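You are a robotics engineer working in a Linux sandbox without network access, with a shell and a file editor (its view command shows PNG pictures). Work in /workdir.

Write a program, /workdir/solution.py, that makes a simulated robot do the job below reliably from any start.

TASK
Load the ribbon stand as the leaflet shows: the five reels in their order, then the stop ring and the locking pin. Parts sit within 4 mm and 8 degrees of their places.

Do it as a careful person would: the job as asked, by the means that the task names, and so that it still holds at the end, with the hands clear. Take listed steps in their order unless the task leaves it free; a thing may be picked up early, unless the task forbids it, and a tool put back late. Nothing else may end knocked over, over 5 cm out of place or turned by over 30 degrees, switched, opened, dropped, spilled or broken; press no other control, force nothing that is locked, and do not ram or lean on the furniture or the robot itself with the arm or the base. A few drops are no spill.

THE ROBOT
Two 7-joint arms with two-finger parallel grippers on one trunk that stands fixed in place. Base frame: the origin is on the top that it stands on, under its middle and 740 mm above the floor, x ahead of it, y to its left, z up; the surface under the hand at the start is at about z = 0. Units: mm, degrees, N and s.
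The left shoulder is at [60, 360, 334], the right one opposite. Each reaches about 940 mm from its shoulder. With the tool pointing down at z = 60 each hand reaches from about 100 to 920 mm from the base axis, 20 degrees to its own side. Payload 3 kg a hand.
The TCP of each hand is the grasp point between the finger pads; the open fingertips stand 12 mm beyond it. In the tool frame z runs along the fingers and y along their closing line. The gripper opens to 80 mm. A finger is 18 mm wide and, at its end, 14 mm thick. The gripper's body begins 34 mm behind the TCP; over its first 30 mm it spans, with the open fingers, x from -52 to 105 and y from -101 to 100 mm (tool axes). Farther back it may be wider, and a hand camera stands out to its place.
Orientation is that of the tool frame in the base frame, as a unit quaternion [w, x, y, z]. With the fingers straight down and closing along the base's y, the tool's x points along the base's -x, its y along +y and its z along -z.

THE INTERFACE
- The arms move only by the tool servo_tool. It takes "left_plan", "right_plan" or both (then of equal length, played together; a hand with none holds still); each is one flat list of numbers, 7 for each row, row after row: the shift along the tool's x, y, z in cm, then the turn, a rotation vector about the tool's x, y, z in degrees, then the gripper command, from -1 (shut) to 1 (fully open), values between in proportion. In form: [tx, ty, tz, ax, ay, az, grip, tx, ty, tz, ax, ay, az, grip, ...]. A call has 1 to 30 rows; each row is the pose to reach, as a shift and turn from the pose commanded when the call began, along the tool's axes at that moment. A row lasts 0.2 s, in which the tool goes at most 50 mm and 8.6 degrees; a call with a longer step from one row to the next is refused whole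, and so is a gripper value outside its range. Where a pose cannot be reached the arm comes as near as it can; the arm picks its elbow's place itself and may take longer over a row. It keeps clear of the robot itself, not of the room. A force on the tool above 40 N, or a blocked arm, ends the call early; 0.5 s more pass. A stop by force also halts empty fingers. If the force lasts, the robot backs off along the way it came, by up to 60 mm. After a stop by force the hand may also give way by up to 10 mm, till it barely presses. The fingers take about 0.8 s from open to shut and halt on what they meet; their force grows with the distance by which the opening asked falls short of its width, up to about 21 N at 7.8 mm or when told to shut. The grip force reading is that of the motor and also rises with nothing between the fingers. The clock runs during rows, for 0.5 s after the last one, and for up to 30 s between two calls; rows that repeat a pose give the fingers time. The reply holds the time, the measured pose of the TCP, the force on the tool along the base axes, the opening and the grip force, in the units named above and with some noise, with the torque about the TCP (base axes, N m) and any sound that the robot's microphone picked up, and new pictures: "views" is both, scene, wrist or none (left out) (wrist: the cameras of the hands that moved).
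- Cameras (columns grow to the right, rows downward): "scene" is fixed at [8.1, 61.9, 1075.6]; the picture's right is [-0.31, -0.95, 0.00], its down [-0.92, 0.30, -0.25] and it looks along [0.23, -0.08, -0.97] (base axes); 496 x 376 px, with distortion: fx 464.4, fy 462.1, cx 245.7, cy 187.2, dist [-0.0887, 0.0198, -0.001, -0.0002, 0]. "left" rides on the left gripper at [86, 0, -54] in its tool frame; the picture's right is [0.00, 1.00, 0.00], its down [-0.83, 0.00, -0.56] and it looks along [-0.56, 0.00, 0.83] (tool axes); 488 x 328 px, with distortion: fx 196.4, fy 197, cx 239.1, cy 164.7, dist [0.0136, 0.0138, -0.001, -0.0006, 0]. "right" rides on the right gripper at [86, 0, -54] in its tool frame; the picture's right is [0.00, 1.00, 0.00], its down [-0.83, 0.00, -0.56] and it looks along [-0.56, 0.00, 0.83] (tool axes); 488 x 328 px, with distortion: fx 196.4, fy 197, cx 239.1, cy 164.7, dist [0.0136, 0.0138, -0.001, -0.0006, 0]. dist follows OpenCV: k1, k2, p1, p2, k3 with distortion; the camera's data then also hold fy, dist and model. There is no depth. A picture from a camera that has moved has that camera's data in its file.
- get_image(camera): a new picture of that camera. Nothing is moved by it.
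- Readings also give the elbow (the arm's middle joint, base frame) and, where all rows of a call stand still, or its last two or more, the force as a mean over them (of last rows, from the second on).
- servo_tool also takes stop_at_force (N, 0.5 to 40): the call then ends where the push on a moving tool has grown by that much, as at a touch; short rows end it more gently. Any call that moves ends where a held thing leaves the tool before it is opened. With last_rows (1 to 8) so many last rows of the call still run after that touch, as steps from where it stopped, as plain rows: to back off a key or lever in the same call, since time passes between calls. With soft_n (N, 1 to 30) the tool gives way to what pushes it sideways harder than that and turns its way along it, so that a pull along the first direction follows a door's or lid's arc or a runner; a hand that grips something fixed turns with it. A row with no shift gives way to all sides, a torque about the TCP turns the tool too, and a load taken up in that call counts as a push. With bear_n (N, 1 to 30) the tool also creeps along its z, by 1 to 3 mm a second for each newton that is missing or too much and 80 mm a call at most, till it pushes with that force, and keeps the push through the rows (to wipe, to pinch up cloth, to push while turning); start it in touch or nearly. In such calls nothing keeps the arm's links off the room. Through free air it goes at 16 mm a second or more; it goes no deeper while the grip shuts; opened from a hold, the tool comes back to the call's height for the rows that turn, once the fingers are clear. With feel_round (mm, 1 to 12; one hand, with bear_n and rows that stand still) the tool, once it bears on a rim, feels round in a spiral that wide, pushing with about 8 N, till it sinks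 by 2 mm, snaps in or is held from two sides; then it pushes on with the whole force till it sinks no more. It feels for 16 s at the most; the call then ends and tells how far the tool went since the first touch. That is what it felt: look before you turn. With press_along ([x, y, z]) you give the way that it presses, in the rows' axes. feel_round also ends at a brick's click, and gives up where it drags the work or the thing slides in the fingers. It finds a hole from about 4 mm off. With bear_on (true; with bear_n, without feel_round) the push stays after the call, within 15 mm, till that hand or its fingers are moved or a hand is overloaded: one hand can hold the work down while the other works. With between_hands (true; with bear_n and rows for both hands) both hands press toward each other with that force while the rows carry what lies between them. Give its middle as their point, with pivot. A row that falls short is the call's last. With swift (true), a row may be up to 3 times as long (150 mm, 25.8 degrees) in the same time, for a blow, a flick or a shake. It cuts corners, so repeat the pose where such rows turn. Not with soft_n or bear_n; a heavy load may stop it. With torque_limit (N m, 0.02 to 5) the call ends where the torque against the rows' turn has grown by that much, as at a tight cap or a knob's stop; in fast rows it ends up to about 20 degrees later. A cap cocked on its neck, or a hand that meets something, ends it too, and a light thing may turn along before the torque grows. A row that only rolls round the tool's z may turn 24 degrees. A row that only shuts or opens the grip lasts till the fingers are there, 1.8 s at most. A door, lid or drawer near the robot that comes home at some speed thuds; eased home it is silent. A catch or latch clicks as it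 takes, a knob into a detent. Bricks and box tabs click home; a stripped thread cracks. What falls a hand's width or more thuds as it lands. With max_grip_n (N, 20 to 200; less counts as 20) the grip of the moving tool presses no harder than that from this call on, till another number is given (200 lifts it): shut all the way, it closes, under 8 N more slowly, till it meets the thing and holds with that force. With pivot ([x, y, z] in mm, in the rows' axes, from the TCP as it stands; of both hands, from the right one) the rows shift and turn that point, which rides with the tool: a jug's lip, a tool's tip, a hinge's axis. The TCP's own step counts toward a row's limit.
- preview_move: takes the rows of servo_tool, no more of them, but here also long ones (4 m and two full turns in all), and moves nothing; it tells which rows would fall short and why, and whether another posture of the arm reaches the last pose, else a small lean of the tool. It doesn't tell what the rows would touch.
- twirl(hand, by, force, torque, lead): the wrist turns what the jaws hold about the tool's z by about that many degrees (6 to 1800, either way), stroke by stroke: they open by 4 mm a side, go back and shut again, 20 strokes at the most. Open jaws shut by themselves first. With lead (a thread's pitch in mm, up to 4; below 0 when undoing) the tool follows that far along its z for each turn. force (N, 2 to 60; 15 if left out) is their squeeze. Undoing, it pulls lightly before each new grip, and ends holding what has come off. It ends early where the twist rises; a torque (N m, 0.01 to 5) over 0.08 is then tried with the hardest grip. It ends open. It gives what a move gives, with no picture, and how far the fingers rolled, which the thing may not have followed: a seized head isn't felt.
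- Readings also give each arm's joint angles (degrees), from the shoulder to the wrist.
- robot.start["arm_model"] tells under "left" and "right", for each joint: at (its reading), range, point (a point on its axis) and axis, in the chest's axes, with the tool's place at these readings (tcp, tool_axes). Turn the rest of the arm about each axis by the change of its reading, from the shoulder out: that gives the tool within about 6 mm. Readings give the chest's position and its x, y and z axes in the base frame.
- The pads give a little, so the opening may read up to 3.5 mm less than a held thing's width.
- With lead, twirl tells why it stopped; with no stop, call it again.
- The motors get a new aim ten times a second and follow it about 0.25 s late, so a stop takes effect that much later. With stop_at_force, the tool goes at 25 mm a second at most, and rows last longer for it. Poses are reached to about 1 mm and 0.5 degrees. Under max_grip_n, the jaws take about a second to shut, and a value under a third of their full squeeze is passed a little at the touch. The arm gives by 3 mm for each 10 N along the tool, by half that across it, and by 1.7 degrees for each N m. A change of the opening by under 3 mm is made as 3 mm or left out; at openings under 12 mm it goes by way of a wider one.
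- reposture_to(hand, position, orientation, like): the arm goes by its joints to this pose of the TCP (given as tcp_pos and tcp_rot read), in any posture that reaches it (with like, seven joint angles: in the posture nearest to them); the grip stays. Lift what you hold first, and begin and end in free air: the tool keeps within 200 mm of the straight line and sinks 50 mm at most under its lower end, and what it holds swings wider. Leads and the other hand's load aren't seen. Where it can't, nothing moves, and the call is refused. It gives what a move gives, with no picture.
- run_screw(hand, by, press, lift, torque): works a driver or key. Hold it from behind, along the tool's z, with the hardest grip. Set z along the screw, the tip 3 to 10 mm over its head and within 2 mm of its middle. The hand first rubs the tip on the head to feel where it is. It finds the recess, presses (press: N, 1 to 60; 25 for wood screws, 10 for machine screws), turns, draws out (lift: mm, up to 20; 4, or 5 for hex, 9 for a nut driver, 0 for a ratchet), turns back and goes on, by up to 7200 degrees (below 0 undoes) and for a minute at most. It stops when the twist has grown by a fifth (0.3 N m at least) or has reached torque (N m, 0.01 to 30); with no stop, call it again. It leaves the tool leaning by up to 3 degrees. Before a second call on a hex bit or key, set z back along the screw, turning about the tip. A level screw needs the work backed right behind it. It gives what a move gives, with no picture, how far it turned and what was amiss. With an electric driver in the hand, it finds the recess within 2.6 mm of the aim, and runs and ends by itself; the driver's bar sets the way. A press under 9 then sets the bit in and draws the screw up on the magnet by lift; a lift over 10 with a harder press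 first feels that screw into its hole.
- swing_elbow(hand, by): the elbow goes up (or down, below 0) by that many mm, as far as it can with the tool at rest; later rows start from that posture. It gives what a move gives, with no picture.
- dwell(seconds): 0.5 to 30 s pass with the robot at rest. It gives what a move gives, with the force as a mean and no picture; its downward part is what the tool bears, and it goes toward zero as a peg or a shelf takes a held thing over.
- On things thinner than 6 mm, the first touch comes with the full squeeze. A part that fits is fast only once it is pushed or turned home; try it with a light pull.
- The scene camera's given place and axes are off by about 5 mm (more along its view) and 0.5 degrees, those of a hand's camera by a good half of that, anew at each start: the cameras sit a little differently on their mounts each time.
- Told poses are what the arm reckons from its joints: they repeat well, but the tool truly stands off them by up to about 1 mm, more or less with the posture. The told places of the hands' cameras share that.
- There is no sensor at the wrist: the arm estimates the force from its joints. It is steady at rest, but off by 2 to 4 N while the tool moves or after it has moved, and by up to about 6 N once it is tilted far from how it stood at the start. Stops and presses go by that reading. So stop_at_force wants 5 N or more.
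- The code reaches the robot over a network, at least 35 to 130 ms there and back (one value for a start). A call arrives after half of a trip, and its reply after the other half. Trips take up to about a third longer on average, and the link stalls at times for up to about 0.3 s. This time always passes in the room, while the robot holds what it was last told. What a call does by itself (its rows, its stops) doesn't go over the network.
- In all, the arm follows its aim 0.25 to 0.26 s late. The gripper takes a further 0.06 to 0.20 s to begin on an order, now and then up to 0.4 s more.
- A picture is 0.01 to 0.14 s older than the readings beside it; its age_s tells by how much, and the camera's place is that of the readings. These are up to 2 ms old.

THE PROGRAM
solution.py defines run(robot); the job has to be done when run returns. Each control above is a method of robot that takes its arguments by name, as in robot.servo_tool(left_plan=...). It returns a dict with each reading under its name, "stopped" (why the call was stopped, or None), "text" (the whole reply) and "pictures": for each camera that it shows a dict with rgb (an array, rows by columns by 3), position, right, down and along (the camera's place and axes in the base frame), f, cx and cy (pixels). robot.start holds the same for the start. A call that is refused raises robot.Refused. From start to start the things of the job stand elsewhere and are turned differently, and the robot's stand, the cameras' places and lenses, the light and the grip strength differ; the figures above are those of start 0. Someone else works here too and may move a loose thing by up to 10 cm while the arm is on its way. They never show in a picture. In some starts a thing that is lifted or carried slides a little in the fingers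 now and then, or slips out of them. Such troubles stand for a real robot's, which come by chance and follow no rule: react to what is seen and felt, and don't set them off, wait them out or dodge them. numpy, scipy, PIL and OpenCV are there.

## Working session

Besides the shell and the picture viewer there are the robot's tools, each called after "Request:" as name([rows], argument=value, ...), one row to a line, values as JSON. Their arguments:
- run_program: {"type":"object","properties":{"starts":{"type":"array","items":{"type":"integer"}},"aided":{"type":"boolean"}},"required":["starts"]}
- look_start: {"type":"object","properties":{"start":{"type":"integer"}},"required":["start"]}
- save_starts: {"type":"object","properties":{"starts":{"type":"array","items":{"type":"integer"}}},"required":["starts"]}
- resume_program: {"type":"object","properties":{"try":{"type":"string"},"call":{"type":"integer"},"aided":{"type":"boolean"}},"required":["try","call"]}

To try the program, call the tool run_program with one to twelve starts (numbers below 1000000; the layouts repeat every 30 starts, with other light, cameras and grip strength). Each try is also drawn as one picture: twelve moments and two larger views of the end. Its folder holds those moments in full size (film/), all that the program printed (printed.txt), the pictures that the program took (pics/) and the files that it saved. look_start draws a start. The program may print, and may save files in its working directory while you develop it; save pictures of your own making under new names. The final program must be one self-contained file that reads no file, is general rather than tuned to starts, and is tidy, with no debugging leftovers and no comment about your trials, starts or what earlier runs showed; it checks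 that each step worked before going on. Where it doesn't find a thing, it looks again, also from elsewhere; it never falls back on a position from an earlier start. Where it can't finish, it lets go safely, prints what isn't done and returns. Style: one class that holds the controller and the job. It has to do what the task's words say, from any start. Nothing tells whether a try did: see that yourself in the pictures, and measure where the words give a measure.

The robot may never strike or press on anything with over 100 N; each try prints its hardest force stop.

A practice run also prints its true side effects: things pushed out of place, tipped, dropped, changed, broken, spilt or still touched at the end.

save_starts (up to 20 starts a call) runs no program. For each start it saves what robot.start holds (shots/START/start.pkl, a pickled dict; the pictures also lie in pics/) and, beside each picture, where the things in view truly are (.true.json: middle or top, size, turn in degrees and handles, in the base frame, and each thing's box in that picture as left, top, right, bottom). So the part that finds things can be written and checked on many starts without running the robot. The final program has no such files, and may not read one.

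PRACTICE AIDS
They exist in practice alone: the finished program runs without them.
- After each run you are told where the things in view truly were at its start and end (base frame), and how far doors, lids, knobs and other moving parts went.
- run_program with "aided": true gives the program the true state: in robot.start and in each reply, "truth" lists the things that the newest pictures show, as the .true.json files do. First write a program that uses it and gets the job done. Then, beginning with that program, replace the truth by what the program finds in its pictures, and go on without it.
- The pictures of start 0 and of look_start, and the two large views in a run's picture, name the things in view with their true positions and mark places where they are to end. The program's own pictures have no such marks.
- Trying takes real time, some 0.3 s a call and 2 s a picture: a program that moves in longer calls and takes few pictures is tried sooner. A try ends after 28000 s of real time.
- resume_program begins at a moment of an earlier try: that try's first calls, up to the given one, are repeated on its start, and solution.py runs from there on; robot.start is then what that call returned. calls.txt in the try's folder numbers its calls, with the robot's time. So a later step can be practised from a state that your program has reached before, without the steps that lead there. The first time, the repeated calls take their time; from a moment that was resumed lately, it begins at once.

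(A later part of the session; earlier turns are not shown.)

```bash
cd /workdir; cat src/c_vision.py src/d_arm.py
```

```text
# ---------------------------------------------------------------- pictures

def finger_solids(opening):
    inner = opening / 2
    finger = [box((-10, inner - 0.5, -14), (10, inner + 16, 13)), box((-12, inner, -40), (12, inner + 28, -12)),
              box((-17, inner - 1, -60), (17, inner + 42, -27))]
    return finger + placed(turn("z", 180), finger)


def told_eye(picture):
    eye = shift(*picture["position"])
    eye[:3, :3] = Rotation.from_matrix(np.transpose([picture[k] for k in ("right", "down", "along")])).as_matrix()
    return eye


def ramp(value, low, high, soft):
    return np.clip(np.minimum(value - low, high - value) / soft + 0.5, 0, 1)


def likeness(image):
    """For each colour a map of how well each pixel has it, from 0 to 1."""
    hue, saturation, brightness = np.moveaxis(cv2.cvtColor(image, cv2.COLOR_RGB2HSV), -1, 0)
    saturation = saturation * brightness / (brightness + 10)
    maps = np.zeros((UNSEEN,) + hue.shape, np.float32)
    for colour, (middle, play, pale, deep, dark, light) in SHADES.items():
        off = (hue - middle + 180) % 360 - 180
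        maps[colour] = (ramp(off, -play, play, play / 2) * ramp(brightness, dark, light, 30)
                        * ramp(saturation, pale, deep, 0.03 + 0.25 * saturation))
    return maps


def make_view(picture, camera, opening):
    tool = told_eye(picture) @ inv(camera.told)
    image = cv2.GaussianBlur(picture["rgb"].astype(np.float32), (0, 0), 0.6) * camera.gains
    return Record(picture=picture, tool=tool, eye=tool @ camera.place, fingers=placed(tool, finger_solids(opening)),
                  dist=picture["dist"], focal=np.array([picture["f"], picture["fy"]]),
                  centre=np.array([picture["cx"], picture["cy"]]), image=image, maps=likeness(image))


def pixels(view, points):
    """Where points, given in the camera's frame, show in the picture."""
    x, y = np.moveaxis(points[..., :2] / np.maximum(points[..., 2:], 1), -1, 0)
    k1, k2, p1, p2 = view.dist[:4]
    square = np.minimum(x * x + y * y, 4)
    swell = 1 + square * (k1 + k2 * square)
    return view.centre + view.focal * np.stack([x * swell + 2 * p1 * x * y + p2 * (square + 2 * x * x),
                                                y * swell + 2 * p2 * x * y + p1 * (square + 2 * y * y)], -1)


def inside(view, spots, border=0):
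    return np.all((spots >= border) & (spots <= np.array(view.image.shape[1::-1]) - 1 - border), -1)


def rays_through(view, spots):
    """The rays through pixels, in the base frame, each one unit deep along the camera's axis."""
    lens = np.array([[view.focal[0], 0, view.centre[0]], [0, view.focal[1], view.centre[1]], [0, 0, 1]])
    flat = cv2.undistortPoints(spots.reshape(-1, 1, 2).astype(float), lens, np.array(view.dist)).reshape(spots.shape)
    return np.concatenate([flat, np.ones_like(flat[..., :1])], -1) @ view.eye[:3, :3].T


def depth_map(view, solids):
    """How deep in the picture the first of the solids stands at each pixel."""
    height, width = view.image.shape[:2]
    rays = rays_through(view, np.dstack(np.meshgrid(np.arange(1.5, width, 4), np.arange(1.5, height, 4))))
    return first_hit(solids, view.eye[:3, 3], rays).repeat(4, 0).repeat(4, 1)[:height, :width]


def sample(view, maps, layers, points):
    """The maps' values where points, given in the camera's frame, show; and whether they are in the picture."""
    spots = pixels(view, points)
    shown = inside(view, spots) & (points[..., 2] > 15)
    columns, rows = np.moveaxis(np.where(shown[..., None], spots + 0.5, 0).astype(int), -1, 0)
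    return [values[layers, rows, columns] if values.ndim == 3 else values[rows, columns] for values in maps], shown


def evidence(view, item):
    """For each colour a map of how each pixel speaks for (1) or against (-1) a thing's face of that colour."""
    maps = view.maps - view.maps[TABLE]
    if item.colour <= BROWN:
        maps[:BRASS] = 1.6 * view.maps[:BRASS] - 0.6
        maps[WHITE] = -(view.maps[item.colour] + view.maps[TABLE]) / 3
    return maps


def agreement(item, poses, sights, count=300):
    """For each pose: the pixels that agree with the model less those that don't, and all that it shows in."""
    spots = item.spots[:count]
    normals = item.areas[spots] / norm(item.areas[spots], axis=1, keepdims=True)
    agree, area = np.zeros((2, len(poses)))
    for view, maps, depths in sights:
        to_camera = inv(view.eye) @ poses
        points = carry(to_camera, item.centres[spots])
        (votes, depth), shown = sample(view, (maps, depths), item.colours[spots], points)
        facing = np.maximum(0, -np.sum(normals @ to_camera[:, :3, :3].swapaxes(1, 2) * points, -1))
        cover = facing / np.maximum(points[..., 2], 15) ** 3 * (shown & (points[..., 2] < depth + 2))
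        cover *= view.focal[0] ** 2 * item.surface / count
        agree += np.sum(cover * votes, 1)
        area += np.sum(cover, 1)
    return agree, area


def borne_out(item, pose, sights):
    (agree,), (area,) = agreement(item, pose[None], sights)
    return agree > 0.12 * area + 30


def climb(seeds, worth, spread, rounds, chance):
    """Improve the best of the seed poses by ever smaller random steps; returns the best pose reached."""
    poses, worths = seeds, worth(seeds, 80)
    for keep, size in zip(np.geomspace(24, 1, rounds).round().astype(int), np.geomspace(1, 0.07, rounds)):
        poses = poses[np.argsort(-worths)[:keep]]
        steps = chance.normal(size=(len(poses), max(16, 200 // len(poses)), 6)) * spread * size
        steps[:, 0] = 0
        trials = poses[:, None] @ nudge(steps)
        values = worth(trials.reshape(-1, 4, 4), 120 if size > 0.3 else 300).reshape(steps.shape[:2])
        poses, worths = trials[np.arange(len(poses)), values.argmax(1)], values.max(1)
    return poses[worths.argmax()]


def seeds_in(item, sights, heights, rests, chance):
    """Poses that put a thing where pixels of its colour are, turned at random from its resting attitudes."""
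    points = []
    for view, maps, depths in sights:
        rows, columns = np.nonzero((maps[item.colour] > 0.3) & (depths > 0))
        if len(rows):
            chosen = chance.integers(len(rows), size=1600 // len(sights))
            rays = rays_through(view, np.c_[columns[chosen], rows[chosen]])
            reach = (chance.uniform(*heights, len(rays)) - view.eye[2, 3]) / np.minimum(rays[:, 2], -0.01)
            points.append(view.eye[:3, 3] + rays * reach[:, None])
    points = np.concatenate(points or [np.zeros((0, 3))])
    steps = np.c_[points, np.zeros((len(points), 2)), chance.uniform(-180, 180, len(points))]
    return nudge(steps) @ np.array(rests)[chance.integers(len(rests), size=len(points))]


def outline(item, pose, view, others):
    """The model's visible contours: points, pixels, normals (one pixel or half a millimetre long) and lengths."""
    eye = view.eye[:3, 3]
    to_camera = inv(view.eye) @ pose
    front = np.sum(item.areas * (inv(to_camera)[:3, 3] - item.centres), 1)[item.sides] > 0
    colours = item.colours[item.sides]
    edges = item.edges[(front[:, 0] != front[:, 1]) | (front.all(1) & (colours[:, 0] != colours[:, 1]))]
    points = edges.mean(1)
    ends = pixels(view, carry(to_camera, edges))
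    spots, run = ends.mean(1), ends[:, 1] - ends[:, 0]
    length = norm(run, axis=1)
    rays = carry(pose, points) - eye
    depth = carry(to_camera, points)[:, 2]
    shown = inside(view, spots, 5) & (depth > 15) & (length > 0.2)
    shown &= first_hit(placed(pose, item.solids), eye, rays, 0.4) > 1
    shown &= first_hit(view.fingers + others, eye, rays) > 1 - 1 / norm(rays, axis=1)
    length = length[shown] / np.maximum(1, 0.5 * view.focal[0] / depth[shown])
    return points[shown], spots[shown], run[shown, ::-1] * [-1, 1] / length[:, None], length


def nearest_edges(view, spots, normals, reach):
    """How far along its normal the clearest edge lies from each spot, and how sharp that edge is."""
    steps = np.arange(-reach - 1.5, reach + 1.51, 0.25)
    lines = spots[:, None] + normals[:, None] * steps[:, None]
    sideways = normals[:, None, ::-1] * [1, -1]
    profile = np.mean([cv2.remap(view.image, (lines + sideways * k).astype(np.float32), None, cv2.INTER_CUBIC,
                                 borderMode=cv2.BORDER_REPLICATE) for k in (-1, 0, 1)], 0)
    slope = norm(profile[:, 4:] - profile[:, :-4], axis=2)
    middle, steps = slope[:, 2:-2], steps[4:-4]
    peaks = middle * (middle >= slope[:, 1:-3]) * (middle >= slope[:, 3:-1])
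    best = (peaks * np.exp(-0.5 * (steps / reach) ** 2)).argmax(1)
    rows = np.arange(len(best))
    before, at, after = (slope[rows, best + k] for k in (0, 2, 4))
    between = np.clip((before - after) / np.minimum(before - 2 * at + after, -1e-6), -2, 2)
    return steps[best] + between / 4, peaks[rows, best]


def fit_edges(item, pose, views, others, play, reaches):
    """Draw the model's contours onto the pictures' edges: the pose, and the share of them that lie on one."""
    state, spread, share = np.zeros(6), np.maximum(play, 0.001), 0.0
    for reach in reaches:
        found = []
        for view in views:
            points, spots, normals, length = outline(item, pose @ nudge(state), view, others)
            if len(points):
                off, sharp = nearest_edges(view, spots, normals, reach)
                weight = np.minimum(sharp / 30, 1) * (sharp > 6) * np.minimum(length / 3, 1)
                scales = normals / np.sum(normals ** 2, 1, keepdims=True)
                found.append((view, points, spots + normals * off[:, None], scales, weight))
        if not found:
            return pose, 0.0
        weights = np.concatenate([f[4] for f in found])
        for _ in range(3):
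            poses = pose @ nudge(state + np.vstack([np.zeros(6), 1e-3 * np.eye(6)]))
            misses = np.hstack([np.sum((pixels(view, carry(inv(view.eye) @ poses, points)) - seen) * scales, -1)
                                for view, points, seen, scales, _ in found])
            miss, slopes = misses[0], (misses[1:] - misses[0]) / 1e-3
            trust = slopes * weights / (1 + (miss / (reach / 4)) ** 2) / 0.5 ** 2
            state -= np.linalg.solve(trust @ slopes.T + np.diag(spread ** -2), trust @ miss + state / spread ** 2)
        share = np.mean((np.abs(miss) < 0.8) & (weights > 0))
    return pose @ nudge(state), share


def settled(part, pose, floor):
    """The nearest pose in which a part lies or stands straight on its floor, and the play that is left to it."""
    standing = abs(pose[2, 0]) > 0.7
    pose = shift(*pose[:3, 3]) @ turn("z", heading(pose)) @ turn("y", -90 * np.sign(pose[2, 0]) * standing)
    lowest = carry(pose, part.centres)[:, 2].min()
    return shift(z=np.clip(lowest, 0, floor) - lowest) @ pose, (2, 2, 2, 0, 0.3, 0.3 if standing else 6)


def calibrate(camera, views, opening):
    """Find how a camera sits on its mount, and its colour cast, from the fingers in its pictures."""
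    views = [Record(**{**vars(view), "eye": camera.place, "fingers": []}) for view in views]
    fits = [fit_edges(finger_pads(opening), shift(*start), views, [], (9, 9, 9, 0.3, 0.3, 0.3), (6, 4, 3, 2, 1.5, 1.2))
            for start in itertools.product((0, -4, 4), repeat=3)]
    pose, share = max(fits, key=lambda fit: fit[1])
    camera.place = inv(pose) @ camera.place
    flanks = np.array([(9, side * (opening / 2 + y), z) for side in (1, -1) for y, z in ((12, 4), (12.5, 0), (13, -3), (17, -15))])
    columns, rows = pixels(views[0], carry(inv(camera.place), flanks)).round().astype(int).T
    grey = np.median([view.image[rows, columns] for view in views], (0, 1))
    camera.gains = camera.gains * grey.mean() / grey
    return share


def ground_map(views, colour, points):
    """How well each point has a colour, in the view that shows it best."""
    found = [sample(view, [view.maps[colour]], None, carry(inv(view.eye), points)) for view in views]
    return np.max([values * shown for (values,), shown in found], 0)


def table_ends(views):
    """How far the table top reaches: to the right, to the left and ahead."""
    ahead, across = np.arange(100, 1000, 10.0), np.arange(-1000, 1001, 10.0)
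    top = ground_map(views, TABLE, np.dstack(np.meshgrid(ahead, across, [0.0], indexing="ij")))
    top = cv2.medianBlur(top.astype(np.float32), 3) > 0.5
    columns, rows = across[top[:40].mean(0) > 0.5], ahead[top.mean(1) > 0.15]
    if not len(columns) or not len(rows):
        raise RuntimeError("the table top was not seen")
    return columns.min(), columns.max(), rows.max()


def reel_order(views, pose):
    """The reels' colours from the post outward, as the leaflet's picture from above has them."""
    colours = np.array([colour for colour, _ in REELS.values()])
    upward, across = np.arange(12.0, 76), np.arange(-20.0, -175, -1)
    points = carry(pose @ SHEET, np.dstack(np.meshgrid(upward, across, [0.0], indexing="ij")))
    heights = np.array([[np.convolve(ground_map([view], colour, points).sum(0), np.ones(11) / 11, "same")
                         for colour in colours] for view in views])
    best = heights[heights.max(2).min(1).argmax()]
    if best.max(1).min() < 19:
        raise RuntimeError("the leaflet could not be read")
    return colours[np.argsort(best.argmax(1))].tolist()


# ---------------------------------------------------------------- the arms

DOWN = turn("x", 180)       # a tool that points down, with its camera on the side of +x
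UPRIGHT = turn("y", -90)
PARKED = np.array([0, -45, 0, 100, 0, 125, 0], float)
MAST = [box((-110, -30, 0), (82, 30, 110))] + placed(UPRIGHT, [drum(0, 45, 54)])
MAST += placed(shift(z=100) @ turn("y", -12), [box((-30, -18, 0), (12, 18, 1000))])


def hand_balls(opening):
    """Balls (x, y, z, radius) that cover the gripper and its camera, in the tool's frame."""
    balls = [(x, side * (opening / 2 + share * thick), z, 0)
             for z, thick in ((12, 14), (2, 14), (-8, 16), (-20, 21), (-32, 26))
             for x in (-9, 0, 9) for share in (0, 0.5, 1) for side in (-1, 1)]
    balls += [(x, y, -45, 15) for x in (-20, 0, 20) for y in np.linspace(-90, 90, 11)]
    balls += [(0, y, -72, 38) for y in np.linspace(-68, 68, 5)]
    balls += [(-42, 0, -55, 17), (-40, 0, -80, 20), (86, 0, -56, 24), (55, 0, -78, 26)]
    return np.array(balls, float)


def part_balls(part, frame):
    return np.c_[carry(frame, part.centres[part.spots[:120]]), np.zeros(120)]


def make_arm(model, chest):
    """Joint twists from the arm's model, and balls that cover its links."""
    axes = np.array(model["axis"]) @ chest[:3, :3].T
    axes /= norm(axes, axis=1, keepdims=True)
    points = carry(chest, np.array(model["point"]))
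    tool = shift(*model["tcp"])
    tool[:3, :3] = Rotation.from_matrix(np.transpose(model["tool_axes"])).as_matrix()
    tool = chest @ tool
    twists = np.zeros((7, 4, 4))
    twists[:, :3, :3] = np.cross(np.eye(3), axes[:, None])
    twists[:, :3, 3] = np.cross(points, axes)
    shoulder, elbow, wrist = points[1], points[3], points[5]
    forearm = axes[4] * np.sign(axes[4] @ (wrist - elbow))
    balls = [(0, shoulder - [0, 0, k], 50) for k in (110, 220)] + [(0, shoulder + axes[1] * k, 68) for k in (-62, 62)]
    balls += [(1, shoulder + (points[2] - shoulder) * k, 72) for k in (0.45, 0.8)]
    balls += [(2, elbow + axes[3] * k, 70) for k in (-55, 0, 55)]
    balls += [(4, wrist - forearm * back + axes[5] * out, radius) for back, out, radius in
              ((370, 0, 72), (290, 0, 72), (220, 10, 70), (150, 55, 58), (75, 78, 56), (0, 78, 62), (0, 0, 64))]
    balls += [(5, tool[:3, 3] - tool[:3, 2] * back, 58) for back in (145, 200, 240)]
    links, centres, radii = map(np.array, zip(*balls))
    column = placed(shift(*shoulder[:2]) @ UPRIGHT, [drum(0, 70, 74), drum(70, shoulder[2] + 70, 61)])
    foot = placed(shift(*shoulder[:2]), [box((-160, -100, 0), (20, 100, 140))])
    return Record(zero=np.array(model["at"]), limits=np.array(model["range"]).T, axes=axes, points=points, tool=tool,
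                  twists=twists, links=links, centres=centres, radii=radii, base=column + foot)


def link_frames(arm, joints):
    angles = np.radians(joints - arm.zero)[..., None, None]
    frames = np.eye(4) + np.sin(angles) * arm.twists + (1 - np.cos(angles)) * (arm.twists @ arm.twists)
    for k in range(1, 7):
        frames[..., k, :, :] = frames[..., k - 1, :, :] @ frames[..., k, :, :]
    return frames


def tool_at(arm, joints):
    return link_frames(arm, joints)[..., 6, :, :] @ arm.tool


def follow(arm, joints, goal, rounds):
    """Postures led to a tool pose by the least joint motion, and whether each got there."""
    for _ in range(rounds + 1):
        frames = link_frames(arm, joints)
        tool = frames[:, 6] @ arm.tool
        step = step_between(tool, goal).reshape(-1, 2, 3) * [[1 / 300], [np.pi / 180]]
        error = (step @ tool[:, :3, :3].swapaxes(1, 2)).reshape(-1, 6)
        size = norm(error, axis=1)
        axes = (frames[..., :3, :3] @ arm.axes[..., None])[..., 0]
        points = (frames[..., :3, :3] @ arm.points[..., None])[..., 0] + frames[..., :3, 3]
        effect = np.concatenate([np.cross(axes, tool[:, None, :3, 3] - points) / 300, axes], -1)
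        push = np.linalg.solve(effect.swapaxes(1, 2) @ effect + 2e-3 * np.eye(6), error[..., None])
        change = np.degrees(effect @ push)[..., 0] / np.maximum(1, size / 0.5)[:, None]
        joints = np.clip(joints + change, *arm.limits)
    return joints, size < 2e-3


def postures_along(arm, poses):
    """Joint tracks (track, step, joint) that run through the tool poses well inside the limits."""
    side = np.sign(arm.axes[0, 2])
    aim = side * np.degrees(np.arctan2(*(poses[0][:3, 3] - arm.points[0])[1::-1]))
    seeds = np.array([(aim + swing, lean, twist, 130, 0, 50, roll) for swing, twist in
                      ((0, 0), (-35, 35), (35, -35), (35, 35), (-35, -35), (-70, 70), (70, -70))
                      for lean in (-30, 25) for roll in (-160, -45, 70)], float)
    joints, there = follow(arm, seeds, poses[0], 16)
    joints = joints[there]
    track = joints[np.unique(np.round(joints / 12), axis=0, return_index=True)[1], None]
    for start, end in zip(poses[:1] + poses, poses):
        step = step_between(start, end)
        count = int(max(norm(step[:3]) / 35, norm(step[3:]) / 8)) + 1
        for k in range(1, count + 1):
            if not len(track):
                return track
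            joints, there = follow(arm, track[:, -1], start @ nudge(step * k / count), 2)
            inside = np.all((joints > arm.limits[0] + 5) & (joints < arm.limits[1] - 5), 1)
            track = np.concatenate([track, joints[:, None]], 1)[there & inside]
    return track


def find_way(start, goal, clear, limits, chance):
    """Postures from start to goal with clear lines between them; a tree of such ways is grown from either end."""
    trees = [[start]], [[goal]]
    for attempt in range(1200):
        tree, other = trees[attempt % 2], trees[1 - attempt % 2]
        if attempt:
            aim = chance.dirichlet([1, 1, 0.5]) @ [start, goal, PARKED] + chance.normal(0, 10 + attempt ** 0.5, 7)
            way = min(tree, key=lambda way: norm(aim - way[-1]))
            joints = np.clip(way[-1] + (aim - way[-1]) * min(1, 35 / norm(aim - way[-1])), limits[0] + 6, limits[1] - 6)
            if not clear(way[-1], joints):
                continue
            tree.append(way + [joints])
        rest = min(other, key=lambda rest: norm(rest[-1] - tree[-1][-1]))
        if clear(tree[-1][-1], rest[-1]):
            way = (tree[-1] + rest[::-1])[::-1 if attempt % 2 else 1]
            for k in range(len(way) - 2, 0, -1):
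                if clear(way[k - 1], way[k + 1]):
                    del way[k]
            return way[1:]
    raise RuntimeError("there is no clear way for the arm")


def arm_balls(arm, joints, extra):
    """Centres and radii of the links' balls, followed by extra balls that ride with the tool."""
    frames = link_frames(arm, joints)
    links = frames[..., arm.links, :, :]
    centres = (links[..., :3, :3] @ arm.centres[..., None])[..., 0] + links[..., :3, 3]
    riding = carry(frames[..., 6, :, :] @ arm.tool, extra[:, :3])
    return np.concatenate([centres, riding], -2), np.r_[arm.radii, extra[:, 3]]


def strain(arm, track):
    """How awkward each joint track is: near a limit, or with the elbow swung out."""
    room = np.minimum(track - arm.limits[0], arm.limits[1] - track).min((1, 2))
    return np.maximum(0, 20 - room) / 6 + (np.abs(track[..., 2]) + np.abs(track[..., 4])).max(1) / 90
```

```bash
cd /workdir; cat src/e_job.py
```

```text
# ---------------------------------------------------------------- the controller and the job

HANDS = ("left", "right")
HOVER = 175.0               # height of the tool on its way, clear of the loaded stand
LIFT = shift(z=18)          # how a part is first raised, before the hand draws back with it
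TOUCH = 6.0                 # force that ends a careful move
FORK, ASTRIDE = 22.0, 13.0  # openings with which the fingers straddle the rod, and the top of the pin's head
ARM_GAP, MAST_GAP = 70, 15  # room that an arm leaves to the other arm and to the camera's mast
LOOSE, FURNITURE = (2, 2, 2, 0, 6, 6), (6, 6, 1, 0.2, 0.2, 3)       # how far a fit may shift and turn a thing
HELD, SLIDING, LEANING = (2, 0.3, 2, 0, 3, 1), (4, 0.7, 0.7, 0, 1.4, 1.4), (2, 3, 3, 0, 6, 6)
POKES = [(0, 0), (1.4, 0), (-1.4, 0), (2.8, 0), (-2.8, 0), (0.7, 1.1), (0.7, -1.1), (-0.7, 1.1), (-0.7, -1.1)]
VIEWPOINTS = [{"right": ((345, -400, 0), (345, -130, 0)), "left": ((345, 380, 0), (345, 130, 0))},
              {"right": ((430, -500, 40), (400, -60, -25)), "left": ((400, 400, -40), (400, 40, 25))},
              {"right": ((260, -560, -60), (300, -220, 60)), "left": ((330, 330, 50), (300, 200, -60))}]


class Loader:
    def __init__(self, robot):
        self.robot = robot
        self.reading = robot.start
        chest = shift(*robot.start["chest position"])
        chest[:3, :3] = np.transpose(robot.start["chest axes"])
        self.arms = {hand: make_arm(robot.start["arm_model"][hand], chest) for hand in HANDS}
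        self.cameras = {}
        for self.hand in HANDS:
            told = inv(self.tool()) @ told_eye(robot.start["pictures"][self.hand])
            self.cameras[self.hand] = Record(told=told, place=told, gains=np.ones(3, np.float32))
        self.chance = np.random.default_rng(0)
        self.openings = {hand: 80.0 for hand in HANDS}
        self.hand = None            # the hand that is away from its parking place
        self.load = None            # the part that it holds, with its frame in the tool
        self.way_out = None         # a pose that it has to go back through before it may rise
        self.overview = []          # the views of the last survey of the table
        self.viewpoints = itertools.cycle(VIEWPOINTS)
        self.stale = True           # whether the table has to be surveyed before anything else
        self.setbacks = 0           # how often something went wrong with the part at hand
        self.stand, self.leaflet, self.boards = ribbon_stand(), leaflet(), [parts_board(), parts_board()]
        self.pin = locking_pin()
        self.parts = [reel(name) for name in REELS] + [stop_ring(), self.pin]
        self.fixed = [box((-2000, -2000, -200), (2000, 2000, 0))] + MAST + self.arms["left"].base + self.arms["right"].base
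        self.bounds = [box((100, -900, 0), (900, 900, 300))]    # unknown ground, until it has been looked at

    # ------------------------------------------------------------ moving

    def tool(self):
        w, x, y, z = self.reading[self.hand + "_tcp_rot"]
        frame = shift(*self.reading[self.hand + "_tcp_pos"])
        frame[:3, :3] = Rotation.from_quat([x, y, z, w]).as_matrix()
        return frame

    def joints(self, hand):
        return np.array(self.reading[hand + "_joint angles"])

    def width(self):
        return self.reading[self.hand + "_gripper_width"]

    def command(self, control, **arguments):
        """Run a control; returns why it stopped early, if it did."""
        try:
            self.reading = control(**arguments)
        except self.robot.Refused as refusal:
            raise RuntimeError(f"the robot refused a move: {refusal}") from None
        if self.load and self.width() < self.load.width - 4:
            part, self.load, self.stale = self.load.part, None, True
            part.pose = None
            raise RuntimeError(f"the {part.name} slipped out of the fingers")
        return self.reading["stopped"]

    def servo(self, steps, **options):
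        grip = self.openings[self.hand] / 40 - 1
        plan = [float(value) for step in steps for value in (*step[:3] / 10, *step[3:], grip)]
        return self.command(self.robot.servo_tool, **{self.hand + "_plan": plan}, **options)

    def glide(self, goal, touch=None, stride=5.0):
        """Go straight toward the goal; returns whether something stopped the tool."""
        step = step_between(self.tool(), goal)
        if norm(step[3:]) > 25:
            raise RuntimeError("the hand would have to turn too far this near to things")
        count = min(30, int(max(norm(step[:3]) / (stride if touch else 25), norm(step[3:]) / 6)) + 1)
        options = {"stop_at_force": touch} if touch else {}
        return bool(self.servo([step * k / count for k in range(1, count + 1)], **options))

    def move(self, goal, touch=None):
        """Go straight to the goal, and make up what is missing."""
        for _ in range(3):
            if self.glide(goal, touch):
                raise RuntimeError("the hand met something on its way")
            if np.abs(step_between(self.tool(), goal)).max() < 1.8:
                return
        raise RuntimeError("the hand fell short of its goal")

    def set_fingers(self, opening):
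        self.openings[self.hand] = opening
        self.servo([np.zeros(6)] * 2)

    def withdraw(self):
        """Draw the hand back the way that it came in, and up."""
        if self.way_out is not None:
            self.move(self.way_out)
        self.way_out = None
        if self.tool()[2, 3] < HOVER - 5:
            self.move(raised(self.tool(), HOVER))

    def solids(self, *ignored):
        things = [self.stand, self.leaflet] + self.boards + self.parts
        ignored += (self.load.part,) if self.load else ()
        return [solid for item in things if item.pose is not None and not any(item is other for other in ignored)
                for solid in placed(item.pose, item.solids)]

    def room(self, *ignored):
        return self.fixed + self.bounds + self.solids(*ignored)

    def riding(self):
        """The balls that cover the working hand and its load."""
        balls = hand_balls(self.width())
        return np.vstack([balls, part_balls(self.load.part, self.load.frame)]) if self.load else balls

    def clearance(self, hand, joints, balls, solids):
        """At each posture, the least gaps that an arm has to spare: to the other arm, and to the solids."""
        other = HANDS[hand == "left"]
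        resting = self.joints(other) if hand == self.hand else PARKED
        around, girths = arm_balls(self.arms[other], resting, hand_balls(80)[-9:])
        centres, radii = arm_balls(self.arms[hand], joints, balls)
        between = (norm(centres[..., None, :] - around, axis=-1) - girths).min(-1) - ARM_GAP - radii
        far = centres[..., 6:, :]
        gaps = np.minimum(distance(solids, far), distance(MAST, far) - MAST_GAP) - radii[6:]
        return np.stack([between.min(-1), gaps.min(-1)], -1)

    def posture_for(self, hand, poses):
        """The easiest clear posture from which the tool can be led through the poses: (cost, joints)."""
        arm = self.arms[hand]
        tracks = postures_along(arm, poses)
        if len(tracks):
            between, gaps = self.clearance(hand, tracks, hand_balls(0)[-9:] * [1, 1, 1, 0.5], self.room()).min(1).T
            now = self.joints(hand) if hand == self.hand else PARKED
            costs = strain(arm, tracks) + np.abs(tracks[:, 0] - now).max(1) / 400
            costs += np.maximum(0, 15 - gaps) / 10 + np.maximum(0, 10 - between) / 4 + 8 * (between < 0)
            costs += (self.setbacks / 3 if hand == self.hand else 0.3) + self.chance.uniform(0, self.setbacks / 2)
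            costs[(gaps < 0) | (between < -ARM_GAP / 2)] = np.inf
            if costs.min() < np.inf:
                return costs.min(), tracks[costs.argmin(), 0]
        return np.inf, None

    def route(self, goal):
        """Postures that lead to the goal when the joints turn evenly from one to the next."""
        arm, start = self.arms[self.hand], self.joints(self.hand)
        balls, solids = self.riding(), self.room()
        ends = np.array([start, goal])
        spare = self.clearance(self.hand, ends, balls, solids) - 1
        lowest = min(HOVER, *tool_at(arm, ends)[:, 2, 3]) - 15

        def clear(first, last):
            line = np.linspace(first, last, int(np.abs(last - first).max() / 4) + 2)
            margins = np.minimum([0, 12], (spare + np.abs(line[:, None] - ends).max(2)[..., None] / 3).min(1))
            return tool_at(arm, line)[:, 2, 3].min() > lowest and np.all(self.clearance(self.hand, line, balls, solids) > margins)

        return find_way(start, goal, clear, arm.limits, self.chance)

    def travel(self, hand, goal):
        """Bring an arm to a posture through free air, with the other one parked."""
        if self.hand not in (hand, None):
            self.travel(self.hand, PARKED)
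        self.hand = hand
        for target in self.route(goal):
            start = self.joints(hand)
            count = int(np.ceil(np.max((np.abs(target - start) - 1) / [50, 50, 50, 50, 70, 70, 330])))
            for joints in np.linspace(start, target, count + 1)[1:]:
                tool = tool_at(self.arms[hand], joints)
                x, y, z, w = Rotation.from_matrix(tool[:3, :3]).as_quat()
                if self.command(self.robot.reposture_to, hand=hand, position=tool[:3, 3].tolist(),
                                orientation=[w, x, y, z], like=joints.tolist()):
                    raise RuntimeError("the arm met something on its way")

    # ------------------------------------------------------------ choosing grips

    def seat(self, part):
        """A part's place on the stand, with x along the way that it goes in."""
        if part is self.pin:
            return self.stand.pose @ shift(CROSS_HOLE, 0, ROD_HEIGHT + ROD_RADIUS + PIN_SHOULDER + 0.5) @ turn("y", 90)
        before = sum(other.width for other in itertools.takewhile(lambda other: other is not part, self.parts))
        return self.stand.pose @ shift(POST_FACE + before + part.width / 2, 0, ROD_HEIGHT) @ turn("z", 180)

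    def depth(self, part):
        """How far a part travels from its first touch of the rod to its place."""
        if part is self.pin:
            return PIN_TIP - PIN_SHOULDER
        return ROD_TIP - (inv(self.stand.pose) @ self.seat(part))[0, 3] + part.width / 2

    def shortfall(self, part, pose):
        """How far a part at this pose still has to go to its place."""
        return -(inv(self.seat(part)) @ pose)[0, 3]

    @staticmethod
    def swept(poses, balls, solids):
        """The least gap between the solids and balls that ride through the poses."""
        frames = [poses[0][None]]
        for start, end in zip(poses, poses[1:]):
            step = step_between(start, end)
            frames.append(start @ nudge(np.linspace(step, 0 * step, int(norm(step[:3]) / 15) + 1, endpoint=False)))
        return (distance(solids, carry(np.concatenate(frames), balls[:, :3])) - balls[:, 3]).min()

    @staticmethod
    def approach(tool):
        near = tool @ shift(z=-55 if tool[2, 2] < -0.55 else -90)
        return [raised(near, max(HOVER, near[2, 3] + 30)), near, tool]

    def grips(self, part):
        """Ways to hold a part so that it can go onto the stand; the upright ones cost least."""
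        pin = part is self.pin
        pitches = (90, 75, 60, 50, 45, 40, 35, 30) if pin else (0, 12, 25, 35, 45)
        ways = (0,) if pin else (0, 180)
        grips = []
        for face, side, pitch, roll in itertools.product(ways, ways, pitches, range(0, 360, 12)):
            frame = levelled(part.pose @ turn("z", face)) @ turn("x", roll)
            grip = shift(-3 * pin) @ turn("y", -pitch) @ DOWN @ turn("z", side)
            lean = np.degrees(np.arccos(np.clip(-(frame @ grip)[2, 2], -1, 1)))
            aslant = np.degrees(np.arcsin(min(1, abs(frame[2, 1]))))
            if lean < 53:
                cost = (lean / 30) ** 2 + (abs(90 * pin - pitch) / 30) ** 2 + aslant / 12 + side / 120
                grips.append(Record(cost=cost, key=(pitch, side), frame=frame, tool=frame @ grip, span=2 * part.radius))
        return grips

    def make_room(self, part, tool, span, margin=2.0):
        """The opening, and the tool raised a little if need be, with which the fingers fit round a part."""
        solids = self.room(part)
        rises = np.arange(0, (9.5 if part is self.pin else 12.5) - margin / 2, 0.5)
        for slack in (16, 10, 6):
            balls = hand_balls(span + slack)
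            points = carry(tool, balls[:, :3]) + rises[:, None, None] * [0, 0, 1]
            fits = np.flatnonzero((distance(solids, points) - balls[:, 3]).min(1) > margin)
            if len(fits):
                higher = shift(z=rises[fits[0]]) @ tool
                if self.swept(self.approach(higher), balls, solids) > margin:
                    return span + slack, higher
        return None, None

    def plan_pick(self, part, grips, sequel):
        """The best hand and grip; sequel(hand, grip, held) is the cost of what is then done with the part."""
        best = Record(cost=np.inf)
        for grip in sorted(grips, key=lambda grip: grip.cost):
            if grip.cost + 1 >= best.cost:
                break
            opening, tool = self.make_room(part, grip.tool, grip.span)
            if tool is None:
                continue
            held = inv(tool) @ grip.frame
            if self.swept([LIFT @ pose for pose in self.approach(tool)], part_balls(part, held), self.room(part)) < -1:
                continue
            for hand in HANDS:
                cost = grip.cost + (grip.span + 16 - opening) / 8 + sequel(hand, grip, held)
                if cost < best.cost:
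                    extra, joints = self.posture_for(hand, self.approach(tool) + [raised(tool, HOVER)])
                    if cost + extra < best.cost:
                        best = Record(cost=cost + extra, hand=hand, joints=joints, grip=grip, opening=opening)
        return best

    def tool_for(self, part, grip, short):
        """The tool's pose when a part, with the tool at grip in its frame, is that far short of its place."""
        return self.seat(part) @ shift(-short) @ grip

    def plan_way_in(self, hands, part, grips, opening, start, end):
        """The best hand and grip, given as (cost, tool in the part's frame), to lead a part along its way in."""
        best = Record(cost=np.inf)
        solids, balls = self.room(part), hand_balls(opening)
        for cost, grip in sorted(grips, key=lambda pair: pair[0]):
            if cost + 0.5 > best.cost:
                break
            first, last = self.tool_for(part, grip, start), self.tool_for(part, grip, end)
            out = last @ shift(z=-part.radius - 15)
            poses = [raised(first, max(HOVER, first[2, 3] + 40)), first, last, out, raised(out, HOVER)]
            for hand in hands if self.swept(poses, balls, solids) > 0.5 else ():
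                extra, joints = self.posture_for(hand, poses)
                if cost + extra < best.cost:
                    best = Record(cost=cost + extra, hand=hand, joints=joints, grip=grip, end=end)
        return best

    def plan_mount(self, hand, part, held):
        """The best way to put the held pin into its hole, or to hang another part on the rod's end."""
        if abs(held[1, 0]) > 0.3:
            return Record(cost=np.inf)
        if part is self.pin:
            rolls, end = [(abs(np.sin(np.radians(roll))), roll) for roll in range(0, 360, 15)], 0
        else:
            rolls, end = [(abs(roll) / 15, roll) for roll in range(-45, 46, 15)], self.depth(part) - part.width - 8
        grips = [(cost, turn("x", roll) @ inv(held)) for cost, roll in rolls]
        return self.plan_way_in([hand], part, grips, 2 * part.radius + 7, self.depth(part) + 15, end)

    def plan_push(self, part):
        """The best way to bring the fingertips against the back of a part that is on the rod."""
        if part is self.pin:
            tips = [(0, turn("x", roll) @ turn("y", -90) @ DOWN @ shift(z=-12)) for roll in range(0, 360, 45)]
        else:
            hidden = 2 * (part.radius < self.parts[0].radius)       # from the post's side, behind the reels
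            tips = [(abs(roll) / 15 + abs(pitch - 12) / 20 + hidden * (side == 0),
                     turn("x", roll) @ turn("y", -pitch) @ DOWN @ shift(-9, 0, -10) @ turn("z", side))
                    for roll in (0, 15, -15, 30, -30) for pitch in (12, 0, 25, 40) for side in (0, 180)]
        grips = [(cost, shift(-part.width / 2) @ tool) for cost, tool in tips]
        return self.plan_way_in(HANDS, part, grips, FORK * (part is not self.pin), self.shortfall(part, part.pose) + 8, 0)

    def plan_fetch(self, part):
        costs = {}

        def sequel(hand, grip, held):
            if (hand, grip.key) not in costs:
                costs[hand, grip.key] = self.plan_mount(hand, part, held).cost
            return costs[hand, grip.key]

        return self.plan_pick(part, self.grips(part), sequel)

    def rough_grips(self, part):
        """Ways to take a part from above, good enough to move it to a better spot."""
        lying = abs(part.pose[2, 0]) < 0.7
        frame = levelled(part.pose @ turn("z", 180 * (part is not self.pin and part.pose[2, 0] > 0)))
        points = carry(part.pose, part.centres)
        yaws = np.arange(0, 360, 90 if lying and part is not self.pin else 10)
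        grips = []
        for yaw, pitch, aside in itertools.product(yaws, (0, 20, -20, 35, -35, 50, -50, 65, -65), (0, 3, -3, 6, -6)):
            tool = shift(*frame[:3, 3]) @ turn("z", heading(frame) + yaw) @ shift(aside) @ turn("y", pitch) @ DOWN
            x, y, _ = carry(inv(tool), points).T
            between = y[np.abs(x) < 11]
            if np.ptp(between) > np.ptp(y[np.abs(x) < 5]) + 3:
                continue
            aslant, endwise = np.abs(np.sin(np.radians([2 * yaw, yaw]))) * lying
            cost = abs(pitch) / 15 + abs(aside) / 4 + 4 * aslant + (6 if part is self.pin else 1) * endwise
            grips.append(Record(cost=cost, key=(yaw, pitch), frame=frame, span=np.ptp(between),
                                tool=tool @ shift(y=(between.min() + between.max()) / 2)))
        return sorted(grips, key=lambda grip: grip.cost)

    def free_spots(self, part, attitude):
        """Resting poses on the open table in this attitude, the roomiest and most central first."""
        ground = np.array([(x, y, 8.0) for x in range(200, 600, 20) for y in range(-600, 601, 20)])
        room, headroom = (distance(self.room(part)[1:], ground + [0, 0, rise]) for rise in (0, 140))
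        worth = np.minimum(room, 80) + np.minimum(headroom, 170) / 2 - norm(ground[:, :2] - [400, 0], axis=1) / 10
        spots = []
        for k in np.argsort(-worth):
            if room[k] > part.radius + 25 and all(norm(ground[k] - other) > 70 for other in spots):
                spots.append(ground[k])
        rest = shift(z=-carry(attitude, part.centres)[:, 2].min()) @ attitude
        return [shift(*spot[:2]) @ turn("z", yaw + 45 * k) @ rest for k, spot in enumerate(spots[:14]) for yaw in (0, 90, 180, 270)]

    def plan_set_down(self, hand, part, held, spots):
        """The best of the spots, given as (cost, pose), for a hand to put a held part down on."""
        best = Record(cost=np.inf)
        for (cost, spot), roll in itertools.product(spots, (0, 30, -30, 60, -60)):
            tool = spot @ turn("x", roll) @ inv(held)
            cost += (np.degrees(np.arccos(np.clip(-tool[2, 2], -1, 1))) / 30) ** 2
            if cost + 0.5 < best.cost and tool[2, 2] < -0.35:
                tool = self.make_room(part, tool, np.ptp(carry(held, part.centres)[:, 1]))[1]
                if tool is not None:
                    extra, joints = self.posture_for(hand, [raised(tool, HOVER), tool])
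                    if cost + extra < best.cost:
                        best = Record(cost=cost + extra, joints=joints, tool=tool)
        return best

    def good_spots(self, part):
        """Free spots, as (cost, pose), from which the part could be taken to the stand."""
        now, found = part.pose, []
        for attitude in [np.eye(4)] + [turn("y", 90)] * (part is not self.pin):
            rated = ((self.plan_fetch(part).cost, part.pose) for part.pose in self.free_spots(part, attitude))
            found += itertools.islice((spot for spot in rated if spot[0] < np.inf), 8)
        part.pose = now
        return sorted(found, key=lambda spot: spot[0])

    def plan_shift(self, part, spots):
        costs = {}

        def sequel(hand, grip, held):
            if (hand, grip.key) not in costs:
                costs[hand, grip.key] = self.plan_set_down(hand, part, held, spots).cost - spots[0][0]
            return costs[hand, grip.key]

        return self.plan_pick(part, self.rough_grips(part) + self.grips(part), sequel)

    def plan_drag(self, pin):
        """The best way to set the fingertips astride a hemmed-in pin's head, and draw it to where it can be taken."""
        now, solids, balls, grips = pin.pose, self.room(pin), part_balls(pin, np.eye(4)), []
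        for yaw, way in itertools.product((0, 90, 180, 270), (40, 90)) if abs(now[2, 0]) < 0.3 else ():
            frame = shift(*now[:3, 3]) @ turn("z", heading(now) + yaw)
            pull = shift(*frame[:3, 1] * way)
            if self.swept([now, pull @ now], balls, solids[1:]) < min(0, self.swept([now], balls, solids[1:])) - 1:
                continue
            pin.pose = pull @ now
            cost = self.plan_pick(pin, self.rough_grips(pin)[:40], lambda *_: 2 + way / 40 + yaw % 180 / 90).cost
            pin.pose = now
            for pitch, side in itertools.product((0, 15, -15, 30, -30), (0, 180)):
                tool = frame @ shift(z=12) @ turn("y", pitch) @ DOWN @ shift(8 * np.sign(pitch), 0, -12) @ turn("z", side)
                low = shift(z=-3) @ tool
                if self.swept([low, pull @ low, raised(pull @ low, HOVER)], hand_balls(ASTRIDE), solids) > 1:
                    grips.append(Record(cost=cost + abs(pitch) / 15, key=(yaw, pitch), frame=now, tool=tool,
                                        span=ASTRIDE - 16, pull=pull))
        return self.plan_pick(pin, grips, lambda hand, grip, held: self.posture_for(hand, [grip.pull @ grip.tool])[0])
```

```bash
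cd /workdir; cat src/f_job.py
```

```text
    # ------------------------------------------------------------ looking

    def look(self):
        """A view from the working hand; what it holds is found anew in it."""
        picture = self.robot.get_image(camera=self.hand)["pictures"][self.hand]
        view = make_view(picture, self.cameras[self.hand], self.width())
        if self.load:
            part = self.load.part
            pose = self.locate(part, [view], HELD, [view.tool @ self.load.frame])
            if pose is None:
                raise RuntimeError(f"the {part.name} is not seen well in the fingers")
            self.load.frame = inv(view.tool) @ pose
            view.fingers += placed(pose, part.solids)
        return view

    def riders(self, item):
        return [part for part in self.parts if part.on_rod and item is self.stand]

    def put(self, item, pose):
        """Note where a thing is; the stand takes what hangs on its rod along."""
        for part in self.riders(item):
            part.pose = pose @ inv(item.pose) @ part.pose
        item.pose = pose

    def floor(self, points):
        """The height of the table, a board or the stand's base under each point."""
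        slabs = [placed(item.pose, item.solids[:1]) for item in self.boards + [self.stand]]
        return np.max([2 * slab[0].half[2] * (distance(slab, points * [1, 1, 0] + [0, 0, 6]) < 0) for slab in slabs], 0)

    def sight(self, item, view, anywhere=False):
        """A view, its evidence for a thing, and how deep it sees; a wide search blanks out the known things."""
        known = self.room(item, *self.riders(item))
        depths = depth_map(view, view.fingers + known)
        if anywhere:
            ground = placed(shift(z=0 if item.colour == PLY else 22), self.fixed[:1])
            depths[depth_map(view, known) < depth_map(view, ground) - 0.1] = 0
        return view, evidence(view, item), depths

    def locate(self, item, views, play, seeds=None):
        """Fit a thing to the views, from seed poses or from anywhere; None if they don't bear the fit out."""
        anywhere = seeds is None
        sights = [self.sight(item, view, anywhere) for view in views]

        def worth(poses, count):
            agree, area = agreement(item, poses, sights, count)
            if play is LOOSE:
                lowest = carry(poses, item.centres[item.spots[:120]])[..., 2].min(1)
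                astray = np.abs(lowest - np.clip(lowest, -1, self.floor(poses[:, :3, 3]) + 1))
                agree -= area * astray / 10
            return agree

        if anywhere:
            heights, rests = ((5, 50), [np.eye(4)] * 3 + [turn("y", 90)]) if play is LOOSE else ((0, 0), [np.eye(4)])
            seeds = seeds_in(item, sights, heights, rests, self.chance)
        if len(seeds) < 1 + anywhere:
            return None
        spread = np.where(np.array(play) > 1.5, play, 0)
        if anywhere:
            starts = [climb(some, worth, 3 * spread, 10, self.chance) for some in (seeds[::2], seeds[1::2])]
        else:
            starts = [seeds[0], climb(np.array(seeds), worth, spread, 7, self.chance)]
        trials = [settled(item, start, self.floor(start[:3, 3])) for start in starts if play is LOOSE]
        trials += [(start, play) for start in starts]
        riders = self.riders(item)
        others = self.fixed + self.solids(item, *riders)
        riding = [solid for part in riders for solid in placed(inv(item.pose) @ part.pose, part.solids)]
        reaches = (8, 5, 3, 2, 1.5, 1.2) if anywhere and play is FURNITURE else (4, 3, 2, 1.5, 1.2)
        fits = [fit_edges(item, start, views, others + placed(start, riding), leeway, reaches) for start, leeway in trials]
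        poses, shares = map(np.array, zip(*fits))
        agree = agreement(item, poses, sights)[0]
        best = np.argmax(shares - np.linspace(0, 0.1, len(fits)) - item.is_part * (agree < 0.75 * agree.max()))
        pose, share = poses[best], shares[best]
        (ag,), (ar,) = agreement(item, pose[None], sights); self.last = (share, ag / max(ar, 1), ar, [round(float(f[1]), 2) for f in fits]+agree.round().tolist())   # DEV
        if share < 0.42 or not borne_out(item, pose, sights):
            return None
        return shift(z=max(0, -carry(pose, item.centres)[:, 2].min())) @ pose if play is LOOSE else pose

    def search(self, item, views):
        """Look for a thing round about where it was last seen, in the way that suits it."""
        if not item.is_part:
            steps = self.chance.uniform(-1, 1, (300, 6)) * [110, 110, 0, 0, 0, 25] * np.linspace(0, 1, 300)[:, None] ** 0.5
            return self.locate(item, views, FURNITURE, grounded(item.pose) @ nudge(steps))
        if not item.on_rod:
            return self.locate(item, views, LOOSE, [levelled(item.pose)])
        seeds = [self.seat(item) @ shift(-short) for short in np.arange(0, self.depth(item) - item.width / 2, 2.0)]
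        return self.locate(item, views, LEANING if item is self.pin else SLIDING, seeds)

    def track(self, item, views):
        """Fit a thing anew; if it is not about where it was thought to be, the plan for it is void."""
        before, pose = item.pose, self.search(item, views)
        if pose is None or not borne_out(item, pose, [self.sight(item, views[-1])]):
            pose = self.search(item, views[-1:])
        if pose is None and item.is_part and not item.on_rod:
            pose = self.locate(item, views[-1:], LOOSE)
        if pose is None:
            self.stale = True
            raise RuntimeError(f"the {item.name} is not seen where it was")
        self.put(item, pose)
        change = step_between(before, aimed(shift(*(pose - before)[:3, 3]) @ before, pose[:3, 0]))
        if norm(change[:3]) > 15 or norm(change[3:]) > 12:
            raise RuntimeError(f"the {item.name} has moved")

    def mind_neighbours(self, part, view):
        """Before the hand goes down to a part, make sure of the bigger things round it."""
        for item in self.boards + [self.leaflet]:
            if 0 < distance(placed(shift(z=part.pose[2, 3] - 8) @ item.pose, item.solids), part.pose[:3, 3]) < 60:
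                pose = self.locate(item, self.overview + [view], FURNITURE, [item.pose])
                item.pose = item.pose if pose is None else grounded(pose)
        shown = agreement(self.stand, self.stand.pose[None], [self.sight(self.stand, view)])[1][0]
        if shown > 5000 and self.setbacks < 2:
            pose = self.locate(self.stand, [view], FURNITURE, [self.stand.pose])
            if pose is None or norm((pose - self.stand.pose)[:3, 3]) > 20:
                self.stale = True
                raise RuntimeError("the stand is not seen where it was")

    def overlook(self, hand, viewpoints):
        """Views of the table from high above."""
        views = []
        for x, y, yaw in viewpoints:
            _, joints = self.posture_for(hand, [shift(x, y, 380) @ turn("z", 180 + yaw) @ turn("y", -28) @ DOWN])
            if joints is not None:
                self.travel(hand, joints)
                if not self.load and self.width() < 75:
                    self.set_fingers(80.0)
                views.append(self.look())
        camera = self.cameras[hand]
        if views and camera.place is camera.told:
            calibrate(camera, views, self.width())
            views = [make_view(view.picture, camera, self.width()) for view in views]
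        return views

    def survey(self):
        """Look over the table, each time from other places, and find everything anew."""
        viewpoints = next(self.viewpoints)
        hands = [self.hand] if self.load else sorted(HANDS, key=lambda hand: hand != self.hand)
        views = [view for hand in hands for view in self.overlook(hand, viewpoints[hand])]
        if not views:
            raise RuntimeError("the table could not be looked over")
        self.take_stock(views)

    def take_stock(self, views):
        if not self.overview:
            right, left, ahead = table_ends(views)
            self.bounds = [box((ahead, -2000, 0), (2000, 2000, 2000)), box((-2000, left, 0), (2000, 2000, 2000)),
                           box((-2000, -2000, 0), (2000, right, 2000))]
        for item in [self.leaflet] + self.boards + [self.stand]:
            pose = self.search(item, views) if self.overview else None
            if pose is None and (item is self.stand or not self.overview):
                pose = self.locate(item, views, FURNITURE)
                if pose is None:
                    raise RuntimeError(f"the {item.name} was not found")
            if pose is not None:
                self.put(item, grounded(pose))
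        if not self.overview:
            order = reel_order(views, self.leaflet.pose)
            self.parts[:len(order)] = sorted(self.parts[:len(order)], key=lambda part: order.index(part.colour))
        self.overview = views
        waiting = [part for part in self.parts if not part.home]
        for part in waiting[1:] if self.load else waiting:
            for on_rod in (part.on_rod, not part.on_rod) if part is waiting[0] else (False,):
                part.on_rod = on_rod
                part.pose = self.search(part, views) if on_rod else self.locate(part, views, LOOSE)
                if part.pose is not None:
                    break
                part.on_rod = False
        self.stale = False
```

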